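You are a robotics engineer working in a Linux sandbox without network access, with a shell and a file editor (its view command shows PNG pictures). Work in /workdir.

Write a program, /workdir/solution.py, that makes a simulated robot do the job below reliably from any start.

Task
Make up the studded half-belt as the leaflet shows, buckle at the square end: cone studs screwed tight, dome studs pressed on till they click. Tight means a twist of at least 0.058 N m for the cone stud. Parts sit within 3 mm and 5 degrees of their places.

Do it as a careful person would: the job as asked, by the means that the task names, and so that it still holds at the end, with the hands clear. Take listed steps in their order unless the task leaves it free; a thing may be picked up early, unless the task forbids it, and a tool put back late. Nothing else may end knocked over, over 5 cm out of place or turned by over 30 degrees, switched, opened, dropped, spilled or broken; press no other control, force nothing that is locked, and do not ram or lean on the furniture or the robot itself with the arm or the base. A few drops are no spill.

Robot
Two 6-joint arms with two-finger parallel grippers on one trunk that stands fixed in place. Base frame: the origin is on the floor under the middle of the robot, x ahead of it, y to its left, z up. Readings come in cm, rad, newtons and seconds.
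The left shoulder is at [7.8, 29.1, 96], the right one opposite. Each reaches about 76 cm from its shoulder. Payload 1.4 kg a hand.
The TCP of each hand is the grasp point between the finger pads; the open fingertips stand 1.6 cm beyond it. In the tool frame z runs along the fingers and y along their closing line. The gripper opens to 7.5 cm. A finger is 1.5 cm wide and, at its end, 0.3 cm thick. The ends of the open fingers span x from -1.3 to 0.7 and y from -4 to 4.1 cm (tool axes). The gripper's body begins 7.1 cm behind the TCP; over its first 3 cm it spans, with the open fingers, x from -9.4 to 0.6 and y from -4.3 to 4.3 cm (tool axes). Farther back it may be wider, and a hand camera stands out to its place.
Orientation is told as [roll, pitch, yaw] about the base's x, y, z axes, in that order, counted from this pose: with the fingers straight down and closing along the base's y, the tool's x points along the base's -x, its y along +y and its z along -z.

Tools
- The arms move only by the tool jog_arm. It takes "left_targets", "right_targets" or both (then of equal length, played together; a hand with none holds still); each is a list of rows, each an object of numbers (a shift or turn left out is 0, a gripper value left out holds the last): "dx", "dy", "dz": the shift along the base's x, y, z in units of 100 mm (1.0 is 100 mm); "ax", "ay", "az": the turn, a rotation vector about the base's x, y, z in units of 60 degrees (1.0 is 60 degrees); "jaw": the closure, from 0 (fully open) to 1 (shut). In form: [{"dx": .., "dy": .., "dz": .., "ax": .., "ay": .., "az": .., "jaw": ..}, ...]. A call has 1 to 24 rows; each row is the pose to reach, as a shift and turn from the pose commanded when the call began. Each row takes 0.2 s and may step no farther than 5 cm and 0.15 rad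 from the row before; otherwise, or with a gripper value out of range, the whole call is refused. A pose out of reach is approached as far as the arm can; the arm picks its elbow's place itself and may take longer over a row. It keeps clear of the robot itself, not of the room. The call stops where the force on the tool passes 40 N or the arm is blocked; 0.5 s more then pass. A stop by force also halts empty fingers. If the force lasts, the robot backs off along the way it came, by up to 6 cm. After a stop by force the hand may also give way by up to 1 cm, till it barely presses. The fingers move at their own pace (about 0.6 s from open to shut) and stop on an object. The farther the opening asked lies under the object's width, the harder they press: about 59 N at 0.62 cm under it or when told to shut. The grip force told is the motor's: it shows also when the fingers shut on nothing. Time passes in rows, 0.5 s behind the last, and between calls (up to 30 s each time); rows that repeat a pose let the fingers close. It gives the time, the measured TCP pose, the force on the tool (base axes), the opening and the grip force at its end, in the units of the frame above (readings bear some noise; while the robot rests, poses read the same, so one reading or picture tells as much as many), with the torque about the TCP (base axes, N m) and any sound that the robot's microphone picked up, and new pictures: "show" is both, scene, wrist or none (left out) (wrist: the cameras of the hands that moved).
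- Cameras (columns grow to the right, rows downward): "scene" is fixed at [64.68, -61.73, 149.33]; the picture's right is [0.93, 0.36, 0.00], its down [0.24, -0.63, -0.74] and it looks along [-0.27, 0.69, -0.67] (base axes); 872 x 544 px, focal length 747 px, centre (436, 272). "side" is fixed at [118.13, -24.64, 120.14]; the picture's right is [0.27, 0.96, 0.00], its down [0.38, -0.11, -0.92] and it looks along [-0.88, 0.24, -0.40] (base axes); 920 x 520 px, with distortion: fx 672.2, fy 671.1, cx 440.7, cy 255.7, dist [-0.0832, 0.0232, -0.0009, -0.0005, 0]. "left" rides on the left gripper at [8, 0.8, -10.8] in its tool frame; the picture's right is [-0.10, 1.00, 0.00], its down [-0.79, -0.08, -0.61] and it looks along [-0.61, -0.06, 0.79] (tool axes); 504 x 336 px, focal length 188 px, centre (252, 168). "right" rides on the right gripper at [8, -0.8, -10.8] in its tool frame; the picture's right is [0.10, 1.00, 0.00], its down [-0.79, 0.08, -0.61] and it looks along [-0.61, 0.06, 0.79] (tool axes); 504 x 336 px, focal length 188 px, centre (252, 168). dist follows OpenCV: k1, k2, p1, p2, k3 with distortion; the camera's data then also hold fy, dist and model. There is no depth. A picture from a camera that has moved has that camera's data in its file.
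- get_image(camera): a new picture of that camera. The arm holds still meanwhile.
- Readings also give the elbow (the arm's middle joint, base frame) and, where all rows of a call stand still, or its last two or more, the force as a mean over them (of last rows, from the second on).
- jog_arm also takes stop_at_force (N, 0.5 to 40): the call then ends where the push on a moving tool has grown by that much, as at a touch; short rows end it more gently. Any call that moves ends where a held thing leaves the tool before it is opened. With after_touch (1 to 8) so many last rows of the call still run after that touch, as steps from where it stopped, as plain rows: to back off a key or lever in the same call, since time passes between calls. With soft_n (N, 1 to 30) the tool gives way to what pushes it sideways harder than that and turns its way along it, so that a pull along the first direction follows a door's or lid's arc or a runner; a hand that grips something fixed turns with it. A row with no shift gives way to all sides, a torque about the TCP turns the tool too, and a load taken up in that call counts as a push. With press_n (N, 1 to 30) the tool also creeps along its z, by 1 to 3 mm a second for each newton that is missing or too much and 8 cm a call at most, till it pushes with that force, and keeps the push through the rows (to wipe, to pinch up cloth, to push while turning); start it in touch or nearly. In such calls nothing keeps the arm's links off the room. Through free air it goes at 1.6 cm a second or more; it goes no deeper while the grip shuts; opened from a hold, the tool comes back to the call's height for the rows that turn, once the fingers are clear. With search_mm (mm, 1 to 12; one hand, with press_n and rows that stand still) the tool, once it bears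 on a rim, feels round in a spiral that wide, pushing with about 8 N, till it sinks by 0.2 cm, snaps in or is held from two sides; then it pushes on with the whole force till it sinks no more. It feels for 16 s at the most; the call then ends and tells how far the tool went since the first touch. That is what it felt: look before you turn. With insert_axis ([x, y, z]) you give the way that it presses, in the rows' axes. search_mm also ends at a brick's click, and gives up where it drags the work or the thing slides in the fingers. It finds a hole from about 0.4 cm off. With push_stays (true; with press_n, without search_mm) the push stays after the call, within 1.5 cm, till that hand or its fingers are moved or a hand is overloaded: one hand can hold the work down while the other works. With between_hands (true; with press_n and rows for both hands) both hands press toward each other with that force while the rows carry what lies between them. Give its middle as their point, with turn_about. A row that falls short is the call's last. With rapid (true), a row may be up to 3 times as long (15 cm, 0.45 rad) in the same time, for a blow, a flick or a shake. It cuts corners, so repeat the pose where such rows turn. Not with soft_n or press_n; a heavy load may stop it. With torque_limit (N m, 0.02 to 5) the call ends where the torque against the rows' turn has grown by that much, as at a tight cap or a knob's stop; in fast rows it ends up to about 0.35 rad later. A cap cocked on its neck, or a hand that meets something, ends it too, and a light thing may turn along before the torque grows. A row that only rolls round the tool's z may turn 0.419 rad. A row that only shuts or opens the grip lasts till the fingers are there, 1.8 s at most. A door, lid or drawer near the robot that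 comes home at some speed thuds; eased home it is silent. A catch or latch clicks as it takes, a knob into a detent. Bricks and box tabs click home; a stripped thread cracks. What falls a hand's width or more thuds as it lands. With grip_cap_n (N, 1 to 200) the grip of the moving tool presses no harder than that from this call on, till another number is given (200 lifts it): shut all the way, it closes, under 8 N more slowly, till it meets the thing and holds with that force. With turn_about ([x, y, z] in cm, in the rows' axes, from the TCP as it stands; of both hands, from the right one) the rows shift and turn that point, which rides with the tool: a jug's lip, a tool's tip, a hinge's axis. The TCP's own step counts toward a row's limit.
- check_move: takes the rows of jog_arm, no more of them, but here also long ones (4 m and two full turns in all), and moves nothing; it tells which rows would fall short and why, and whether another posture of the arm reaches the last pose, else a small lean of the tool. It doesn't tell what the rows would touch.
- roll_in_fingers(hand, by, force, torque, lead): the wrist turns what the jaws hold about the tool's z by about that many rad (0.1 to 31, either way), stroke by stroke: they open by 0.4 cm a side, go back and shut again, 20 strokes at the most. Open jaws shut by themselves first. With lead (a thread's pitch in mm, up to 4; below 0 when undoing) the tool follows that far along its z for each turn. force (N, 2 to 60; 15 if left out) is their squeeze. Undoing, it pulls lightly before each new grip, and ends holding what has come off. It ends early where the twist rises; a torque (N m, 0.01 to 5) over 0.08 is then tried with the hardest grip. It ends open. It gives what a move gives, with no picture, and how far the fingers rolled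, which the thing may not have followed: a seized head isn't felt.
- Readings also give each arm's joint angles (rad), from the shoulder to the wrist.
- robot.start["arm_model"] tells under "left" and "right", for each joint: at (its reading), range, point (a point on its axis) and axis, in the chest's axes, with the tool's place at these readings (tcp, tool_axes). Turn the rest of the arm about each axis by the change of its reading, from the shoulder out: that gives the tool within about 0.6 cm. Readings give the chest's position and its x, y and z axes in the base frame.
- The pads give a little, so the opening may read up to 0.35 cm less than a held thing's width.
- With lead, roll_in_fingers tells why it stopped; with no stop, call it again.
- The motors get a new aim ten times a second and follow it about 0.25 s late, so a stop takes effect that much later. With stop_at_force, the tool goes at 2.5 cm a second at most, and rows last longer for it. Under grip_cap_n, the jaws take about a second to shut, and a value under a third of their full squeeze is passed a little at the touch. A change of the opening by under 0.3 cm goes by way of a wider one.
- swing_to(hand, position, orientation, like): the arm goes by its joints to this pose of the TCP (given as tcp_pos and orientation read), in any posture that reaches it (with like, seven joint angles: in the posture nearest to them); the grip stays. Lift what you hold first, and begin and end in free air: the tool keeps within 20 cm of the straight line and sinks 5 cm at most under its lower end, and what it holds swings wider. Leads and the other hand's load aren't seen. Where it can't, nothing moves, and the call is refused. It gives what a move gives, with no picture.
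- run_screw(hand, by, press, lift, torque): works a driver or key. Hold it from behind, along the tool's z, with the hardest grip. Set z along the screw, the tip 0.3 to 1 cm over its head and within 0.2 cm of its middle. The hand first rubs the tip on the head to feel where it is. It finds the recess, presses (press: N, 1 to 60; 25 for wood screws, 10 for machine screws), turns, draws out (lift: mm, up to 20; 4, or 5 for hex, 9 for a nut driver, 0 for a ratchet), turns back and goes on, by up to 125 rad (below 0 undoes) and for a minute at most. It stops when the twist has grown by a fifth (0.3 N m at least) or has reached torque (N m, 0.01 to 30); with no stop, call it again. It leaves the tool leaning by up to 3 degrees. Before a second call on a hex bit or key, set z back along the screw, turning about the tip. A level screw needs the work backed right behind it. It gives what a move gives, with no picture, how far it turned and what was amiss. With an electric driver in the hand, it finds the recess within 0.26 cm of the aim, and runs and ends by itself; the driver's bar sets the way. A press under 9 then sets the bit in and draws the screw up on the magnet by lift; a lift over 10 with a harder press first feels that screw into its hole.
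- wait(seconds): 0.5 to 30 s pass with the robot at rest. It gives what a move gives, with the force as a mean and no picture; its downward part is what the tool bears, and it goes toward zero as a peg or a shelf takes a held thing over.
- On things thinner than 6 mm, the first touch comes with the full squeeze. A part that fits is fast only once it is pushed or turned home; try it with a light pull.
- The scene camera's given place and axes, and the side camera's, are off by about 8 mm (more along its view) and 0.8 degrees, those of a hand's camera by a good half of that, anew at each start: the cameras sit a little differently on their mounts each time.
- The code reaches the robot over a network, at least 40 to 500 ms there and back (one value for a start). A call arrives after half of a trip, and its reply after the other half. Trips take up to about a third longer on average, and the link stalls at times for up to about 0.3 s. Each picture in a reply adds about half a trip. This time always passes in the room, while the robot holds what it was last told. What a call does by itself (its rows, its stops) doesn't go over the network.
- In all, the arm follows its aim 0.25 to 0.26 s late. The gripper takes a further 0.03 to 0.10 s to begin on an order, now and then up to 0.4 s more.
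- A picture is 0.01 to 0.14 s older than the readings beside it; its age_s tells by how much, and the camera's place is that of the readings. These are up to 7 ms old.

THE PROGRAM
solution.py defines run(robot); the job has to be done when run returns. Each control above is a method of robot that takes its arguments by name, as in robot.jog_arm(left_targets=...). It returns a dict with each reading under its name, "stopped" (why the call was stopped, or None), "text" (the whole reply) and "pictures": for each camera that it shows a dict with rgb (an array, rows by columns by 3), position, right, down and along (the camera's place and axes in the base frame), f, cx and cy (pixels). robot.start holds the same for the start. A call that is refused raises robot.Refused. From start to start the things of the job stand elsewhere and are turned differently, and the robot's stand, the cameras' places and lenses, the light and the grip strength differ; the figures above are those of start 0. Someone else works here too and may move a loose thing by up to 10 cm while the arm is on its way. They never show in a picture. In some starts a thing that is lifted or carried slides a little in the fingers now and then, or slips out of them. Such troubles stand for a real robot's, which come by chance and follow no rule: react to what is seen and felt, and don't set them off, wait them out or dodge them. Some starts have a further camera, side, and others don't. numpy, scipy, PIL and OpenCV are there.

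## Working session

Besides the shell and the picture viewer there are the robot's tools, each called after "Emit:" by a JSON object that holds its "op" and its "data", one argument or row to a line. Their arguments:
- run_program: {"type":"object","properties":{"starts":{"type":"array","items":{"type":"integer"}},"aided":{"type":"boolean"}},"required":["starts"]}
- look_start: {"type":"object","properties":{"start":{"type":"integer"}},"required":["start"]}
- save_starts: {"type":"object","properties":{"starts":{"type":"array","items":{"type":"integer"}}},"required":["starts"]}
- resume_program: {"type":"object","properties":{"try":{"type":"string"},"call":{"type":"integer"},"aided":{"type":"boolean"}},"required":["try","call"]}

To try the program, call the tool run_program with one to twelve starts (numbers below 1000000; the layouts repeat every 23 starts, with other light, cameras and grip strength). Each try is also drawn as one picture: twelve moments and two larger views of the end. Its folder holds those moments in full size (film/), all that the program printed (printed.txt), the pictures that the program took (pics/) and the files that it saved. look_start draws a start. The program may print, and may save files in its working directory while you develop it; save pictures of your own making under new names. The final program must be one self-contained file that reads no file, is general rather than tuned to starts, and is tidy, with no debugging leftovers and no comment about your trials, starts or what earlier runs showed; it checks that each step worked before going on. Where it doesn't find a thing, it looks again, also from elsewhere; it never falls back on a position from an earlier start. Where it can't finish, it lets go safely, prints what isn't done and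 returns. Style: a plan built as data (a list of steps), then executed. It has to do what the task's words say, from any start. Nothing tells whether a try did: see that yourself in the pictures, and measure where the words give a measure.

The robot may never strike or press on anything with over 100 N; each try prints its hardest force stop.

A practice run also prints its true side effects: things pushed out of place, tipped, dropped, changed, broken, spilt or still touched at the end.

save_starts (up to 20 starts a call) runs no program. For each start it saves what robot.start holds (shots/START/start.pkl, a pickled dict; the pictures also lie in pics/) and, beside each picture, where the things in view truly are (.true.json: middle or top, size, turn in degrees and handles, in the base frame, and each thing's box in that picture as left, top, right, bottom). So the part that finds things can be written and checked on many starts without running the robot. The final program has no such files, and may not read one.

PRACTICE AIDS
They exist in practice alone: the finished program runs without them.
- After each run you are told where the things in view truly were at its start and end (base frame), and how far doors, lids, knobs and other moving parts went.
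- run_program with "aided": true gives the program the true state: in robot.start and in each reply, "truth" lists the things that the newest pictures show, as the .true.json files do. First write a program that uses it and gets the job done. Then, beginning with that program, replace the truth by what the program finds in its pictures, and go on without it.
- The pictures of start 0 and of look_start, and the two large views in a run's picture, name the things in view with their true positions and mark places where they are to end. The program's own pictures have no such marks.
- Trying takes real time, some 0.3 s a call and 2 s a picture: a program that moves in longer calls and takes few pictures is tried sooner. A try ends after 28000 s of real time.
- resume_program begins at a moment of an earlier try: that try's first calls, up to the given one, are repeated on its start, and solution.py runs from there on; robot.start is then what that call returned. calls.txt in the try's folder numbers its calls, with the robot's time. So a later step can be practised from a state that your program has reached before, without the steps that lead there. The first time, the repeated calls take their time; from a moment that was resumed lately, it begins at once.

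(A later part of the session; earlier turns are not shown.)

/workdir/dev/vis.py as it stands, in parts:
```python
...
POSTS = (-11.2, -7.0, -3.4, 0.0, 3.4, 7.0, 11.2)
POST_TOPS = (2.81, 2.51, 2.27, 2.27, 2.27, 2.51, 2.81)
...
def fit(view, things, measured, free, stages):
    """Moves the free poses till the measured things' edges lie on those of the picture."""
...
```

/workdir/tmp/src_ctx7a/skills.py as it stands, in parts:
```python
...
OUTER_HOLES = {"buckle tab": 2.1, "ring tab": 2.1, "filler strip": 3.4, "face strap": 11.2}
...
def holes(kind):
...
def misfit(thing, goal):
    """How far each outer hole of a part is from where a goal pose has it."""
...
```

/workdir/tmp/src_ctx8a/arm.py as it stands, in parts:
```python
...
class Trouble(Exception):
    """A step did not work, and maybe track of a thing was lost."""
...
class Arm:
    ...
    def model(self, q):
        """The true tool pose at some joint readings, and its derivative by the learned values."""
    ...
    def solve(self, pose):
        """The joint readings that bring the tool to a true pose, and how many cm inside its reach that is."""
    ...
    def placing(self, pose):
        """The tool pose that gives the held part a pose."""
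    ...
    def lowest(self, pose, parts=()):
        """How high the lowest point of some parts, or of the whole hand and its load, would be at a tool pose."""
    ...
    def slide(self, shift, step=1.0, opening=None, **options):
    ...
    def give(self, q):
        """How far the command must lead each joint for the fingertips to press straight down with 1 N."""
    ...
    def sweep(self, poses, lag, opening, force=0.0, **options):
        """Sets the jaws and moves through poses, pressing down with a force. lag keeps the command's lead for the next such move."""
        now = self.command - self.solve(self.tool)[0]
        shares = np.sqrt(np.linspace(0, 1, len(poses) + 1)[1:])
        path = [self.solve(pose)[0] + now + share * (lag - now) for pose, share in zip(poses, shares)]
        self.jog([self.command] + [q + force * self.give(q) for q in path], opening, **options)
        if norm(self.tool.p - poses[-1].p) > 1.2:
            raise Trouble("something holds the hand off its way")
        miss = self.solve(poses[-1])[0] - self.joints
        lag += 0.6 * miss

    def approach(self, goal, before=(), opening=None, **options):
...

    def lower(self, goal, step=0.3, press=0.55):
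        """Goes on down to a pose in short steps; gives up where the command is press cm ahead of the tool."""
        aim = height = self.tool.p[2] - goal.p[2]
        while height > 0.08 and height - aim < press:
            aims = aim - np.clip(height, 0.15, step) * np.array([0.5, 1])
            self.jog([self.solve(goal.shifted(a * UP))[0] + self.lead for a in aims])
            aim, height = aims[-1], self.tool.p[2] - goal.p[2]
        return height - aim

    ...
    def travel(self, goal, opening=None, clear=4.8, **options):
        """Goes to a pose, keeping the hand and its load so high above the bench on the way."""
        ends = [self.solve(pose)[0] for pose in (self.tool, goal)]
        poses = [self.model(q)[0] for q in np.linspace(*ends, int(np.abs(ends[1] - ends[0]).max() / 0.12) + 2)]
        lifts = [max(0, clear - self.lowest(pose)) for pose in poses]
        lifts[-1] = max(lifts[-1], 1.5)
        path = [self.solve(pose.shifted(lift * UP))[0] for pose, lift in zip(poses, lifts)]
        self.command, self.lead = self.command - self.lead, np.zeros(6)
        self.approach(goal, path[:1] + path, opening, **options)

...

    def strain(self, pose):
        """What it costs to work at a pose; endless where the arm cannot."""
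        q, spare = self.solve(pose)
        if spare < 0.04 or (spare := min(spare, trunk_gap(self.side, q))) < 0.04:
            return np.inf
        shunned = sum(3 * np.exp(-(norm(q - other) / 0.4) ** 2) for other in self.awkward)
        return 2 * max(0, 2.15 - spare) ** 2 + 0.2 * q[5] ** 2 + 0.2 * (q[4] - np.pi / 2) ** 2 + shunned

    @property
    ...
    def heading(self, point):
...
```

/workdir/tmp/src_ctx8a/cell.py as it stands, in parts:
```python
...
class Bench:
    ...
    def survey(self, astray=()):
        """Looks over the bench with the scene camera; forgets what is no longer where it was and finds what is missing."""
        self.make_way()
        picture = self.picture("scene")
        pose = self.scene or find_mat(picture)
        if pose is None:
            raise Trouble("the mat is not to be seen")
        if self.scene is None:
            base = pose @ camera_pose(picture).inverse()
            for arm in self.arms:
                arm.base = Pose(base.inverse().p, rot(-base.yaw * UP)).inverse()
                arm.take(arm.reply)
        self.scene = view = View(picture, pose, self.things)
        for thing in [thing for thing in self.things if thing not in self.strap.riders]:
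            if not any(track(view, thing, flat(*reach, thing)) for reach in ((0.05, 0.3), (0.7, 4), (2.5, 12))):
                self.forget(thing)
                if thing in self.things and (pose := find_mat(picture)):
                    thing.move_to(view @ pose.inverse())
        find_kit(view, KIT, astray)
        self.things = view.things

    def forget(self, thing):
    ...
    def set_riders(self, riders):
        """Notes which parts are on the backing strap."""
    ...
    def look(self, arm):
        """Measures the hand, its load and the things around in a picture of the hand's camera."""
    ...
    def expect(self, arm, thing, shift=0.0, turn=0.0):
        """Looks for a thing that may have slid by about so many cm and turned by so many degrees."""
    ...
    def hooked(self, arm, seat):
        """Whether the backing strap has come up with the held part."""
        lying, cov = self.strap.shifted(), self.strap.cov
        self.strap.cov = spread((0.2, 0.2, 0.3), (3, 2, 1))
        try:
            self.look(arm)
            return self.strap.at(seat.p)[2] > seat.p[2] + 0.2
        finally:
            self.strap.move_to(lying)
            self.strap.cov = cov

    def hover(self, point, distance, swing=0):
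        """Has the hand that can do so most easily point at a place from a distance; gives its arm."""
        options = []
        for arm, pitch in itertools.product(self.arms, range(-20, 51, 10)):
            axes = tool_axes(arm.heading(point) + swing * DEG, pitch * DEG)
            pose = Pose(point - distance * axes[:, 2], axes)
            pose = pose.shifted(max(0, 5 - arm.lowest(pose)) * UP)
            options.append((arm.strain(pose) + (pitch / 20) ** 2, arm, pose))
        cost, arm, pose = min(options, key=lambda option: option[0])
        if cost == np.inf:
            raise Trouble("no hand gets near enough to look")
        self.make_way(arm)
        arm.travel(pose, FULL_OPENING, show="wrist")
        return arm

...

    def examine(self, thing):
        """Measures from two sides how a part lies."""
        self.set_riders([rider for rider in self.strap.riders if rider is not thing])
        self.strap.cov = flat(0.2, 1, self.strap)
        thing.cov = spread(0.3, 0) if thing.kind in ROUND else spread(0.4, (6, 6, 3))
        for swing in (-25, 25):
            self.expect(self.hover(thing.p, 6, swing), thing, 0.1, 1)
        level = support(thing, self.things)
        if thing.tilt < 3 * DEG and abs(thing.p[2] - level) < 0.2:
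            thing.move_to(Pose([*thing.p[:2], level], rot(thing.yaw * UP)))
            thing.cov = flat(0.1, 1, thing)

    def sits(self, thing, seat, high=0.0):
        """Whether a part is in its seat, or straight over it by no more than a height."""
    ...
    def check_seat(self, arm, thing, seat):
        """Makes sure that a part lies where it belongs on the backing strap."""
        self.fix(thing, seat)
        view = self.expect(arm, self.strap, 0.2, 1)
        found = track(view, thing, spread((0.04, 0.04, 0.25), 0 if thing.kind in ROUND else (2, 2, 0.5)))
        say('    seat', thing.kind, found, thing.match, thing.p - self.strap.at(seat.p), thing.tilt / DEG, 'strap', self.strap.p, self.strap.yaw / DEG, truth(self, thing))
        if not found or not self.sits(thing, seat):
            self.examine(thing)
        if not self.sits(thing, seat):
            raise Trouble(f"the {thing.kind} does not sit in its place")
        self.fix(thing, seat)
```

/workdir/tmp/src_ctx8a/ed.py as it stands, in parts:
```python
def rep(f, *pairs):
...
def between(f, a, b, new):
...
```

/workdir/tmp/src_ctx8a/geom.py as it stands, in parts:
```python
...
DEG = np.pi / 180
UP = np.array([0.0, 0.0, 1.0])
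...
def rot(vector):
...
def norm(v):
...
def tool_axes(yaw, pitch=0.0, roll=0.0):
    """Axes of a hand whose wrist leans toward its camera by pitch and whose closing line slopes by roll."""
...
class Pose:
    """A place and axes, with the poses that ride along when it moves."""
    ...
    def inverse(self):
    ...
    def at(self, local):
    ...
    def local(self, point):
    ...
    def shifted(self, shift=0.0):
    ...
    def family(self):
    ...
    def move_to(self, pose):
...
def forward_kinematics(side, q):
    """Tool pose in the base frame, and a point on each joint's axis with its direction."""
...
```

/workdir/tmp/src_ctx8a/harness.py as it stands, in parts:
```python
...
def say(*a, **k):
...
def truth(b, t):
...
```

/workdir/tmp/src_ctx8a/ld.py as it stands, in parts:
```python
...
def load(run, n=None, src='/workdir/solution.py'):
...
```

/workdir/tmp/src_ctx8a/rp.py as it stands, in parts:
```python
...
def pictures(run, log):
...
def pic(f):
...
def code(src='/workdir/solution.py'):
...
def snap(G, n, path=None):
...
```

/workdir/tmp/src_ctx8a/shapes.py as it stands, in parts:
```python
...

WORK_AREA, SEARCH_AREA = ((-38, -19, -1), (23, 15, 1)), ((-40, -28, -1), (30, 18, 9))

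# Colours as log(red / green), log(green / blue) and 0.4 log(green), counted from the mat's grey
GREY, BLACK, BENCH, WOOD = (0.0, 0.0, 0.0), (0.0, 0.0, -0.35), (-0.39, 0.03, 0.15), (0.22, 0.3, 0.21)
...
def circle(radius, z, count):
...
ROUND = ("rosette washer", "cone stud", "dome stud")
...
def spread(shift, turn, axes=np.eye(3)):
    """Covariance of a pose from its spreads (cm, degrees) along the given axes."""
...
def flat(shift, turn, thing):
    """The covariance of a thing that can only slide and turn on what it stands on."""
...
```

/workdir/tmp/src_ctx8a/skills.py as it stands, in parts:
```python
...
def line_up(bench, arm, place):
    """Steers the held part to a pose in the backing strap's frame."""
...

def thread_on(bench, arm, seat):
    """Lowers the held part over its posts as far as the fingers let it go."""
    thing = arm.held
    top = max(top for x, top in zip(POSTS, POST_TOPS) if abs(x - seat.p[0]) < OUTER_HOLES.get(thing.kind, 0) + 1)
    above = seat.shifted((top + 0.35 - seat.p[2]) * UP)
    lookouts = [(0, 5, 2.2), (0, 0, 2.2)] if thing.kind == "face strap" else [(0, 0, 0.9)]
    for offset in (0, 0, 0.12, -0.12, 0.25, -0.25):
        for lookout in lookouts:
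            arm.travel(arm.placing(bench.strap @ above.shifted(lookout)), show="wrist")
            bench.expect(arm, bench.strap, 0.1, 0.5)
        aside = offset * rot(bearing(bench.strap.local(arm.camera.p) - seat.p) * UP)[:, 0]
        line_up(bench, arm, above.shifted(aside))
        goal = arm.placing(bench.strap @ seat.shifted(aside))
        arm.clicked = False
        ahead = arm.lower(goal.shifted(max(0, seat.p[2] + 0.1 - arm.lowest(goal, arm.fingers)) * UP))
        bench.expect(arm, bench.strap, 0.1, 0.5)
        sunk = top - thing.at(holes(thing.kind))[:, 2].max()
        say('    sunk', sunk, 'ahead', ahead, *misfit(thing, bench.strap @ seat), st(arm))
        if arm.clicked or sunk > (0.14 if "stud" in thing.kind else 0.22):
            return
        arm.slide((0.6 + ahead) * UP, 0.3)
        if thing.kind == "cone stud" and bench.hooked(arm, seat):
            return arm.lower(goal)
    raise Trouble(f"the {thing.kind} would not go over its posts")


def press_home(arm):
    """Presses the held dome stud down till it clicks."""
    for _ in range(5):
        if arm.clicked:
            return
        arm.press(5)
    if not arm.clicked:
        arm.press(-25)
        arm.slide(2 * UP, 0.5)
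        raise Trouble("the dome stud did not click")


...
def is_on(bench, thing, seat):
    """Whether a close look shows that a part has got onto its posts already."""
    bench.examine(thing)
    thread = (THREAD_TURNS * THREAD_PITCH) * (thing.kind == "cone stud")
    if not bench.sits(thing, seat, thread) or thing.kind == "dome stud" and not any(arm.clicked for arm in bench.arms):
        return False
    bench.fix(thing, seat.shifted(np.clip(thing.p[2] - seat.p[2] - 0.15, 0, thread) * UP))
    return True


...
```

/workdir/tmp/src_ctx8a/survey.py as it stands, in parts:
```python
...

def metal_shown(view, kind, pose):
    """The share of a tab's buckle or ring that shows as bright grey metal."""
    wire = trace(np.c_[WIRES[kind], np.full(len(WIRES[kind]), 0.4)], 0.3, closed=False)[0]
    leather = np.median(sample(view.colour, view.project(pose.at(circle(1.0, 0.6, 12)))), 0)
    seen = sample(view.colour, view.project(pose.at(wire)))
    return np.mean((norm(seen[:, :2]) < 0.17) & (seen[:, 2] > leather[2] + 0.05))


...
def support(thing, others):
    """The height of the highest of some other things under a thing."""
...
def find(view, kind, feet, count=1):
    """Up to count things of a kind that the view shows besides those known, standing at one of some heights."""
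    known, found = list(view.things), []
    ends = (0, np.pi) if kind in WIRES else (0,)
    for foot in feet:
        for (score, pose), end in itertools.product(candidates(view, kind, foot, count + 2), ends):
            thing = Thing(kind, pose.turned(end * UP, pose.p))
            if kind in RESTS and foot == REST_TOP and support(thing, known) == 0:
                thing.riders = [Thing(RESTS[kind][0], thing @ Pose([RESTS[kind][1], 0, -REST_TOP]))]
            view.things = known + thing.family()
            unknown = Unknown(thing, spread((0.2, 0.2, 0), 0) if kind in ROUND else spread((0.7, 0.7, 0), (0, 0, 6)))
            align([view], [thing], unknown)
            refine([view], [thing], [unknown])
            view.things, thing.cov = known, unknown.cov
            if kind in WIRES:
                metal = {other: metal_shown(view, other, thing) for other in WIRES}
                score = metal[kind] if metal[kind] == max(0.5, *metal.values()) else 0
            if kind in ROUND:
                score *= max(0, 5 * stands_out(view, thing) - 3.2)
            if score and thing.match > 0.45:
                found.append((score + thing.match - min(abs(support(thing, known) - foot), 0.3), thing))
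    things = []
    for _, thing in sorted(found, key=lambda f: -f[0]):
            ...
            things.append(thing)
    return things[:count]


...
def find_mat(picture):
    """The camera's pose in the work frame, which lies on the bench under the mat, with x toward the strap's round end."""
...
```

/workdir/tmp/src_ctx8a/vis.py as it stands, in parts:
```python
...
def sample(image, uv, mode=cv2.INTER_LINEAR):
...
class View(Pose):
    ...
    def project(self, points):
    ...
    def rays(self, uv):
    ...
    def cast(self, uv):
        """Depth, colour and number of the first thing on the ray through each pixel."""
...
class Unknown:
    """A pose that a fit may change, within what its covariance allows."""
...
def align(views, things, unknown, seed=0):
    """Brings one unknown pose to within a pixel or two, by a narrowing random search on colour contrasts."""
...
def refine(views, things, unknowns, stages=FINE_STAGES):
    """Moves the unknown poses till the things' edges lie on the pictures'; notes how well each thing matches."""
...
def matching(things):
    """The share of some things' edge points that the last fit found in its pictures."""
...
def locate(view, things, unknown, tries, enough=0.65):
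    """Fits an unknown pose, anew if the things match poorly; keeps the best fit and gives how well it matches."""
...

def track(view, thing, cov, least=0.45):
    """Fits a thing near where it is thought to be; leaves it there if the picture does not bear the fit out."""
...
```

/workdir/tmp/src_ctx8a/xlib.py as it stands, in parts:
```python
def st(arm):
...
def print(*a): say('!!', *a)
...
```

```bash
cd /workdir/src; cat ed.py; python - <<'P'
from ed import *
rep('shapes.py','''WORK_AREA, SEARCH_AREA = ((-38, -19, -1), (23, 15, 1)), ((-40, -28, -1), (30, 18, 9))
''','''WORK_AREA, SEARCH_AREA = ((-38, -19, -1), (23, 15, 1)), ((-40, -28, -1), (30, 18, 9))
LEAFLET = Pose([0, 17, 0], rot([60 * DEG, 0, 0]))  # the leaflets lean back behind this pose's xy plane
''')
rep('arm.py','''        miss = self.solve(poses[-1])[0] - self.joints
        lag += 0.6 * miss
''','''        if force:
            lag += 0.4 * (force - self.push) * self.give(self.joints)
        end = poses[-1].shifted((self.tool.p - poses[-1].p) * UP * bool(force))
        lag += 0.6 * (self.solve(end)[0] - self.joints)
''','''        lifts = [max(0, clear - self.lowest(pose)) for pose in poses]
''','''        lifts = [max(0, clear - self.lowest(pose), 5 - 2 * self.leaflet_gap(pose, q)) for pose, q in zip(poses, marks)]
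''','''        poses = [self.model(q)[0] for q in np.linspace(*ends, int(np.abs(ends[1] - ends[0]).max() / 0.12) + 2)]
''','''        marks = np.linspace(*ends, int(np.abs(ends[1] - ends[0]).max() / 0.12) + 2)
        poses = [self.model(q)[0] for q in marks]
''','''    def strain(self, pose):
''','''    def leaflet_gap(self, pose, q):
        """How much room the motor that sticks out from the wrist has to the leaflets."""
        read, points, axes = forward_kinematics(self.side, q)
        return LEAFLET.local(pose.at(read.local(points[4] + 7 * self.side * axes[4])))[2] - 4

    def strain(self, pose):
''','''        return 2 * max(0, 2.15 - spare) ** 2 + 0.2 * q[5] ** 2 + 0.2 * (q[4] - np.pi / 2) ** 2 + shunned
''','''        cramped = 2 * max(0, 2.15 - spare) ** 2 + 0.15 * max(0, 3 - self.leaflet_gap(pose, q)) ** 2
        return cramped + 0.2 * q[5] ** 2 + 0.2 * (q[4] - np.pi / 2) ** 2 + shunned
''')
P
cat t12.py t8.py; grep -n "locate(" *.py | grep -v "^t\|^x"
```

```text
def rep(f, *pairs):
    p = '/workdir/src/' + f; s = open(p).read()
    for a, b in zip(pairs[::2], pairs[1::2]):
        assert s.count(a) == 1, (f, s.count(a), a[:70])
        s = s.replace(a, b)
    open(p, 'w').write(s)
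def between(f, a, b, new):
    p = '/workdir/src/' + f; s = open(p).read()
    assert s.count(a) == 1, (f, s.count(a), a)
    i = s.index(a); j = s.index(b, i + 1) if b else len(s)
    open(p, 'w').write(s[:i] + new + s[j:])
from off import *
from job import leaflet
for i in map(int,sys.argv[1:]):
    b=bench_of(i); s=f'{i} park {-b.arms[0].home[0]} {-b.arms[1].home[0]}:'; t=time.time()
    for step in leaflet():
        seat=Pose([step.x,0,step.z],rot(step.yaw*UP)); thing=b.choose(step.part,seat)
        source, target = Site(b, thing, thing), Site(b, thing, (b.strap @ seat).shifted(1.15 * UP))
        c = plan_carry(b, source, target, grips(thing.kind)); limit = c.cost - 2 if c else 40
        r = limit > 4 and plan_relay(b, thing, source, target, limit)
        s+=f' {c.arm.name[0]}{c.cost:.0f}' if c else ' X'
        if r: s+=f'({type(r.grip).__name__[0]}{r.arm.name[0]}{r.cost:.0f}@{r.end.p[0]:.0f},{r.end.p[1]:.0f})'
        b.fix(thing,seat)
        if step.screwed:
            p=plan_strokes(b,thing,thing.p+0.15*UP); s+='/%d'%((p[2]-p[3])/DEG) if p else '/X'
    print(s,'%.0fs'%(time.time()-t),flush=True)
from dbg import *
from survey import *
import os
ids=[int(a) for a in sys.argv[1:]] or sorted(int(d) for d in os.listdir('../shots'))
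for i in ids:
    pics=pickle.load(open(f'../shots/{i}/start.pkl','rb'))['pictures']; pic=pics['scene']; t=time.time()
    casts=[]
    for c in ('scene','left','right'):
        l=np.log(cv2.GaussianBlur(np.float32(pics[c]['rgb']),(0,0),.6)+6); casts+=list(colour_cast(l[...,:2]-l[...,1:]))
    v=find_mat(pic); v=v and View(pic,v,[Thing('mat'),Thing('backing strap')]); t1=time.time()
    if v is None: print(i,np.round(casts,2),'no mat'); continue
    find_kit(v,KIT,()); W,th,cam=layout(i%23); t2=time.time()
    s=''
    for k in KIT:
        m=[x for x in v.things if x.kind==k]
        e=[min(norm(x.p-y.p) for y in th if y.kind==k) for x in m]
        if len(m)!=KIT[k] or max(e)>0.5: s+=f' {k} {len(m)} {np.round(e,1)}'
    g=np.median(sample(v.colour,v.project(np.array([[x,y,.37] for x in range(-19,20) for y in (-3.7,3.7)]))),0)
    print(i,' '.join('%d'%round(100*c) for c in casts),'|',' '.join('%d'%round(100*c) for c in g),s,flush=True)
cell.py:107:        locate(view, sure, hand, 10 if np.trace(hand.cov) > 1 else 3)
vis.py:258:def locate(view, things, unknown, tries, enough=0.65):
vis.py:277:    if not (found := locate(view, thing.family(), Unknown(thing, cov), 2, max(least, 0.65)) >= least):
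```

```bash
cd /workdir; python3 - <<'P'
import glob,re,collections
n=collections.defaultdict(list)
for f in sorted(glob.glob('runs/03[6-9]_*/out.txt')+glob.glob('runs/04[0-3]_*/out.txt')):
    L=open(f).read().split('\n')
    for i,l in enumerate(L):
        if l.startswith('=='): kind=l[3:7]
        if ' sunk' in l: n[kind].append((float(l.split()[1]),float(l.split()[3])))
for k,v in n.items(): print(k,len(v),sorted(v)[:14])
P
```

```text
buck 19 [(1.46, -0.04), (1.51, 0.17), (1.54, 0.09), (1.54, 0.19), (1.54, 0.21), (1.59, -0.04), (1.6, 0.1), (1.62, -0.16), (1.63, 0.15), (1.64, -0.04), (1.64, -0.01), (1.64, 0.11), (1.65, 0.16), (1.68, -0.03)]
fill 17 [(-0.27, 0.63), (0.4, 0.04), (0.42, 0.06), (0.48, 0.04), (0.52, 0.09), (0.56, -0.05), (0.62, 0.19), (0.66, 0.06), (0.82, -0.01), (1.09, 0.18), (1.13, 0.07), (1.44, 0.02), (1.45, -0.01), (1.49, -0.1)]
ring 19 [(-0.04, 0.61), (-0.04, 0.8), (0.05, 0.66), (0.94, 0.18), (1.13, -0.08), (1.2, 0.2), (1.28, 0.05), (1.3, 0.07), (1.36, 0.11), (1.44, 0.21), (1.51, -0.05), (1.57, -0.04), (1.62, 0.01), (1.62, 0.01)]
face 19 [(-0.06, 0.72), (-0.05, 0.72), (0.06, 0.03), (0.23, 0.1), (0.24, -0.05), (0.27, -0.07), (0.29, 0.02), (0.29, 0.21), (0.34, -0.1), (0.77, -0.03), (0.83, 0.07), (0.85, -0.02), (0.88, -0.1), (0.96, 0.07)]
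rose 34 [(0.11, 0.55), (0.23, 0.78), (0.3, 0.05), (0.41, 0.02), (0.43, 0.15), (0.44, 0.09), (0.5, 0.05), (0.51, 0.1), (0.53, 0.14), (0.55, 0.05), (0.57, -0.01), (0.58, 0.05), (0.59, 0.07), (0.59, 0.13)]
cone 66 [(-0.02, 0.56), (0.06, 0.74), (0.14, 0.66), (0.25, 0.69), (0.26, 0.57), (0.28, 0.68), (0.29, 0.62), (0.29, 0.62), (0.29, 0.69), (0.3, 0.56), (0.3, 0.56), (0.3, 0.58), (0.3, 0.61), (0.3, 0.64)]
dome 44 [(-0.04, 0.69), (0.35, 0.06), (0.38, 0.13), (0.4, 0.21), (0.41, -0.01), (0.41, 0.14), (0.41, 0.55), (0.42, 0.04), (0.42, 0.08), (0.43, 0.09), (0.43, 0.21), (0.44, 0.06), (0.44, 0.07), (0.44, 0.08)]
```

```bash
cd /workdir/src; python - <<'P'
from ed import *
between('skills.py','def thread_on(','def press_home(','''def thread_on(bench, arm, seat):
    """Lowers the held part over its posts as far as the fingers let it go."""
    thing = arm.held
    top = max(top for x, top in zip(POSTS, POST_TOPS) if abs(x - seat.p[0]) < OUTER_HOLES.get(thing.kind, 0) + 1)
    above = seat.shifted((top + 0.35 - seat.p[2]) * UP)
    lookouts = [(0, 5, 2.2), (0, 0, 2.2)] if thing.kind == "face strap" else [(0, 0, 0.9)]
    press = 0.42 if thing.kind in ROUND else 0.55
    for aside in [0, 0, 0, *circle(0.13, 0, 4)]:
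        for lookout in lookouts:
            arm.travel(arm.placing(bench.strap @ above.shifted(lookout)), show="wrist")
            bench.expect(arm, bench.strap, 0.1, 0.5)
        line_up(bench, arm, above.shifted(aside))
        goal = arm.placing(bench.strap @ seat.shifted(aside))
        arm.clicked = False
        ahead = arm.lower(goal.shifted(max(0, seat.p[2] + 0.1 - arm.lowest(goal, arm.fingers)) * UP), press)
        bench.expect(arm, bench.strap, 0.1, 0.5)
        sunk = top - thing.at(holes(thing.kind))[:, 2].max()
        say('    sunk', sunk, 'ahead', ahead, *misfit(thing, bench.strap @ seat), st(arm))
        if thing.kind != "cone stud" and (arm.clicked or sunk > (0.22 if ahead < press else 0.52)):
            return
        arm.slide((0.8 + ahead) * UP, 0.3, show="wrist")
        if thing.kind == "cone stud" and bench.hooked(arm, seat):
            return arm.lower(goal, 0.3)
        if thing.kind in ROUND and ahead >= press:  # it stood on the post, which tells how far from the camera it is
            sight = thing.p - arm.camera.p
            thing.move_to(thing.shifted(0.7 * sunk * sight / sight[2]))
    raise Trouble(f"the {thing.kind} would not go over its posts")


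''')
rep('arm.py','def lower(self, goal, step=0.3, press=0.55):','def lower(self, goal, press=0.55):','np.clip(height, 0.15, step)','np.clip(height, 0.15, 0.3)')
rep('skills.py','    bench.examine(thing)\n','    bench.examine(thing, seat)\n')
between('vis.py','def locate(','def track(','''def locate(views, things, unknown, tries, enough=0.65):
    """Fits an unknown pose, anew if the things match poorly; keeps the best fit and gives how well it matches."""
    start, fits = unknown.pose.shifted(), []
    for seed in range(tries):
        unknown.pose.move_to(start)
        unknown.x = np.zeros_like(unknown.x)
        align(views, things, unknown, seed)
        refine(views, things, [unknown])
        fits.append((matching(things), unknown.pose.shifted(), unknown.x))
        if fits[-1][0] > enough:
            break
    match, pose, unknown.x = max(fits, key=lambda fit: fit[0])
    unknown.pose.move_to(pose)
    return match


''')
between('vis.py','def track(',None,'''def track(view, thing, cov, least=0.45, guess=None):
    """Fits a thing near a guess or where it is thought to be; leaves it as it was if the picture does not bear that out."""
    before, match = thing.shifted(), thing.match
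    thing.move_to(guess or before)
    thing.match = locate([view], thing.family(), Unknown(thing, cov), 2, max(least, 0.65))
    if not (found := thing.match >= least):
        thing.move_to(before)
        thing.match = match
    return found
''')
rep('cell.py','locate(view, sure, hand,','locate([view], sure, hand,',
'''                self.forget(thing)
                if thing in self.things and (pose := find_mat(picture)):
                    thing.move_to(view @ pose.inverse())
''','''                self.forget(thing)
                if thing in self.things and not any(track(view, thing, flat(0.7, 4, thing), guess=guess)
                                                    for guess in whereabouts(view, thing)):
                    raise Trouble(f"the {thing.kind} is not to be seen")
''','''        lying, cov = self.strap.shifted(), self.strap.cov
        self.strap.cov = spread((0.2, 0.2, 0.3), (3, 2, 1))
        try:
            self.look(arm)
            return self.strap.at(seat.p)[2] > seat.p[2] + 0.2
        finally:
            self.strap.move_to(lying)
            self.strap.cov = cov
''','''        lying = self.strap.shifted()
        self.strap.cov = spread((0.1, 0.1, 0.4), (3, 2, 0.5))
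        try:
            self.look(arm)
            say('    hooked', self.strap.at(seat.p) - lying.at(seat.p), arm.held.p[2] - seat.p[2], matching(self.strap.family()))
            return self.strap.at(seat.p)[2] > seat.p[2] + 0.25
        finally:
            self.strap.move_to(lying)
            self.strap.cov = flat(0.15, 0.7, self.strap)
''','''        for arm, pitch in itertools.product(self.arms, range(-20, 51, 10)):
            axes = tool_axes(arm.heading(point) + swing * DEG, pitch * DEG)
            pose = Pose(point - distance * axes[:, 2], axes)
            pose = pose.shifted(max(0, 5 - arm.lowest(pose)) * UP)
            options.append((arm.strain(pose) + (pitch / 20) ** 2, arm, pose))
''','''        for arm, pitch, share, back in itertools.product(self.arms, range(-20, 51, 10), (1, 0.4), (0, 5, 10, 15)):
            axes = tool_axes(arm.heading(point) + share * swing * DEG, pitch * DEG)
            pose = Pose(point - distance * axes[:, 2] - back * rot(arm.heading(point) * UP)[:, 0], axes)
            pose = pose.shifted(max(0, 5 - arm.lowest(pose)) * UP)
            options.append((arm.strain(pose) + (pitch / 20) ** 2 + back - 5 * share, arm, pose))
''')
between('cell.py','    def examine(','        level = support(','''    def examine(self, thing, seat):
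        """Measures from two sides how a part lies, which may be in its seat."""
        self.set_riders([rider for rider in self.strap.riders if rider is not thing])
        thing.cov, fits = flat(0.3, 2, thing), []
        views = [self.expect(self.hover(thing.p, 6, swing), self.strap, 0.15, 1) for swing in (-25, 25)]
        cov = spread(0.3, 0) if thing.kind in ROUND else spread(0.4, (6, 6, 3))
        for guess, doubt in [(thing.shifted(), cov)] + [(self.strap @ seat, cov / 25)] * int(norm(thing.p - self.strap.at(seat.p)) < 2):
            thing.move_to(guess)
            fits.append((locate(views, [thing], Unknown(thing, doubt), 3, 0.85), thing.shifted()))
        match, pose = max(fits, key=lambda fit: fit[0])
        thing.move_to(pose)
        say('    examined', [round(fit[0], 2) for fit in fits], thing.p, thing.tilt / DEG, truth(self, thing))
        if match < 0.42:
            raise Trouble(f"the {thing.kind} is not where it should be", thing)
''')
between('cell.py','        found = track(view, thing, spread((0.04','        if not self.sits(thing, seat):\n            raise','''        track(view, thing, spread((0.04, 0.04, 0.25), 0 if thing.kind in ROUND else (2, 2, 0.5)), thing.match + 0.05)
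        say('    seat', thing.kind, thing.match, thing.p - self.strap.at(seat.p), thing.tilt / DEG, 'strap', self.strap.p, self.strap.yaw / DEG, truth(self, thing))
        if thing.match < 0.45 or not self.sits(thing, seat):
            self.examine(thing, seat)
''')
rep('survey.py','''            if score and thing.match > 0.45:
''','''            owner = view.cast(view.project(thing.at([0.3 * UP])))[2][0]
            if score and thing.match > 0.45 and (owner < 0 or known[owner].kind != kind):
''','''def metal_shown(''','''def whereabouts(view, thing):
    """The likeliest poses to which a thing has been slid and turned with its riders, going by their colours."""
    box = view.project(thing.corners)
    uv = np.random.default_rng(0).uniform(box.min(0), box.max(0), (20000, 2))
    depth, colours, owners = view.cast(uv)
    rows = np.concatenate([np.flatnonzero(owners == view.things.index(member))[:20 if member.kind in ROUND else 80]
                           for member in thing.family()])
    points = thing.local(view.p + view.rays(uv[rows]) * depth[rows, None])
    spots, found = thing.p + list(itertools.product(*[np.arange(-14, 14, 0.7)] * 2, [0])), []
    for yaw in thing.yaw + np.arange(0, 360, 4) * DEG:
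        seen = sample(view.colour, view.project(spots[:, None] + points @ rot(yaw * UP).T))
        unlike = np.minimum(norm(seen - colours[rows]), 0.4).mean(1)
        found.append((unlike.min(), Pose(spots[unlike.argmin()], rot(yaw * UP))))
    return [pose for _, pose in sorted(found, key=lambda f: f[0])[:4]]


def metal_shown(''')
P
python build.py xw.py; export OPENBLAS_NUM_THREADS=1; python - <<'P'
from rp import *
import time
G=code(); b,_=snap(G,291,'/workdir/runs/043_start150/ck/291.pkl')
log=pickle.load(open('/workdir/runs/043_start150/log.pkl','rb'))[0]; P=pictures('043_start150',log)
b.make_way=lambda *a:0; b.picture=lambda c: pic(P[339][1])
t=time.time(); b.survey(['cone stud']); print(time.time()-t,b.strap.p,b.strap.yaw/G['DEG'],b.strap.match,[(t.kind,t.p) for t in b.things if 'cone' in t.kind])
b,_=snap(G,377,'/workdir/runs/043_start204/ck/377.pkl')
log=pickle.load(open('/workdir/runs/043_start204/log.pkl','rb'))[0]; P=pictures('043_start204',log)
b.make_way=lambda *a:0; b.picture=lambda c: pic(P[406][1])
t=time.time(); b.survey(['cone stud']); print(time.time()-t,b.strap.p,b.strap.yaw/G['DEG'],b.strap.match,[(t.kind,t.p) for t in b.things if 'cone' in t.kind])
P
```

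```text
1856 lines
8.931978702545166 [-1.68 -4.47 -0.  ] -43.359189672475445 0.8075396825396826 [('cone stud', array([ 13.74, -18.75,   0.  ])), ('cone stud', array([ 3.41, -9.28,  1.73])), ('cone stud', array([  6.46, -12.16,   2.02])), ('cone stud', array([-5.17, -8.7 ,  0.  ]))]
0.3713650703430176 [ 0.38  0.98 -0.  ] 0.2582718282476375 0.6862745098039216 [('cone stud', array([-6.62,  0.95,  1.73])), ('cone stud', array([7.38, 1.01, 1.73])), ('cone stud', array([ -6.69, -22.32,   0.  ])), ('cone stud', array([11.58,  1.03,  2.02]))]
```

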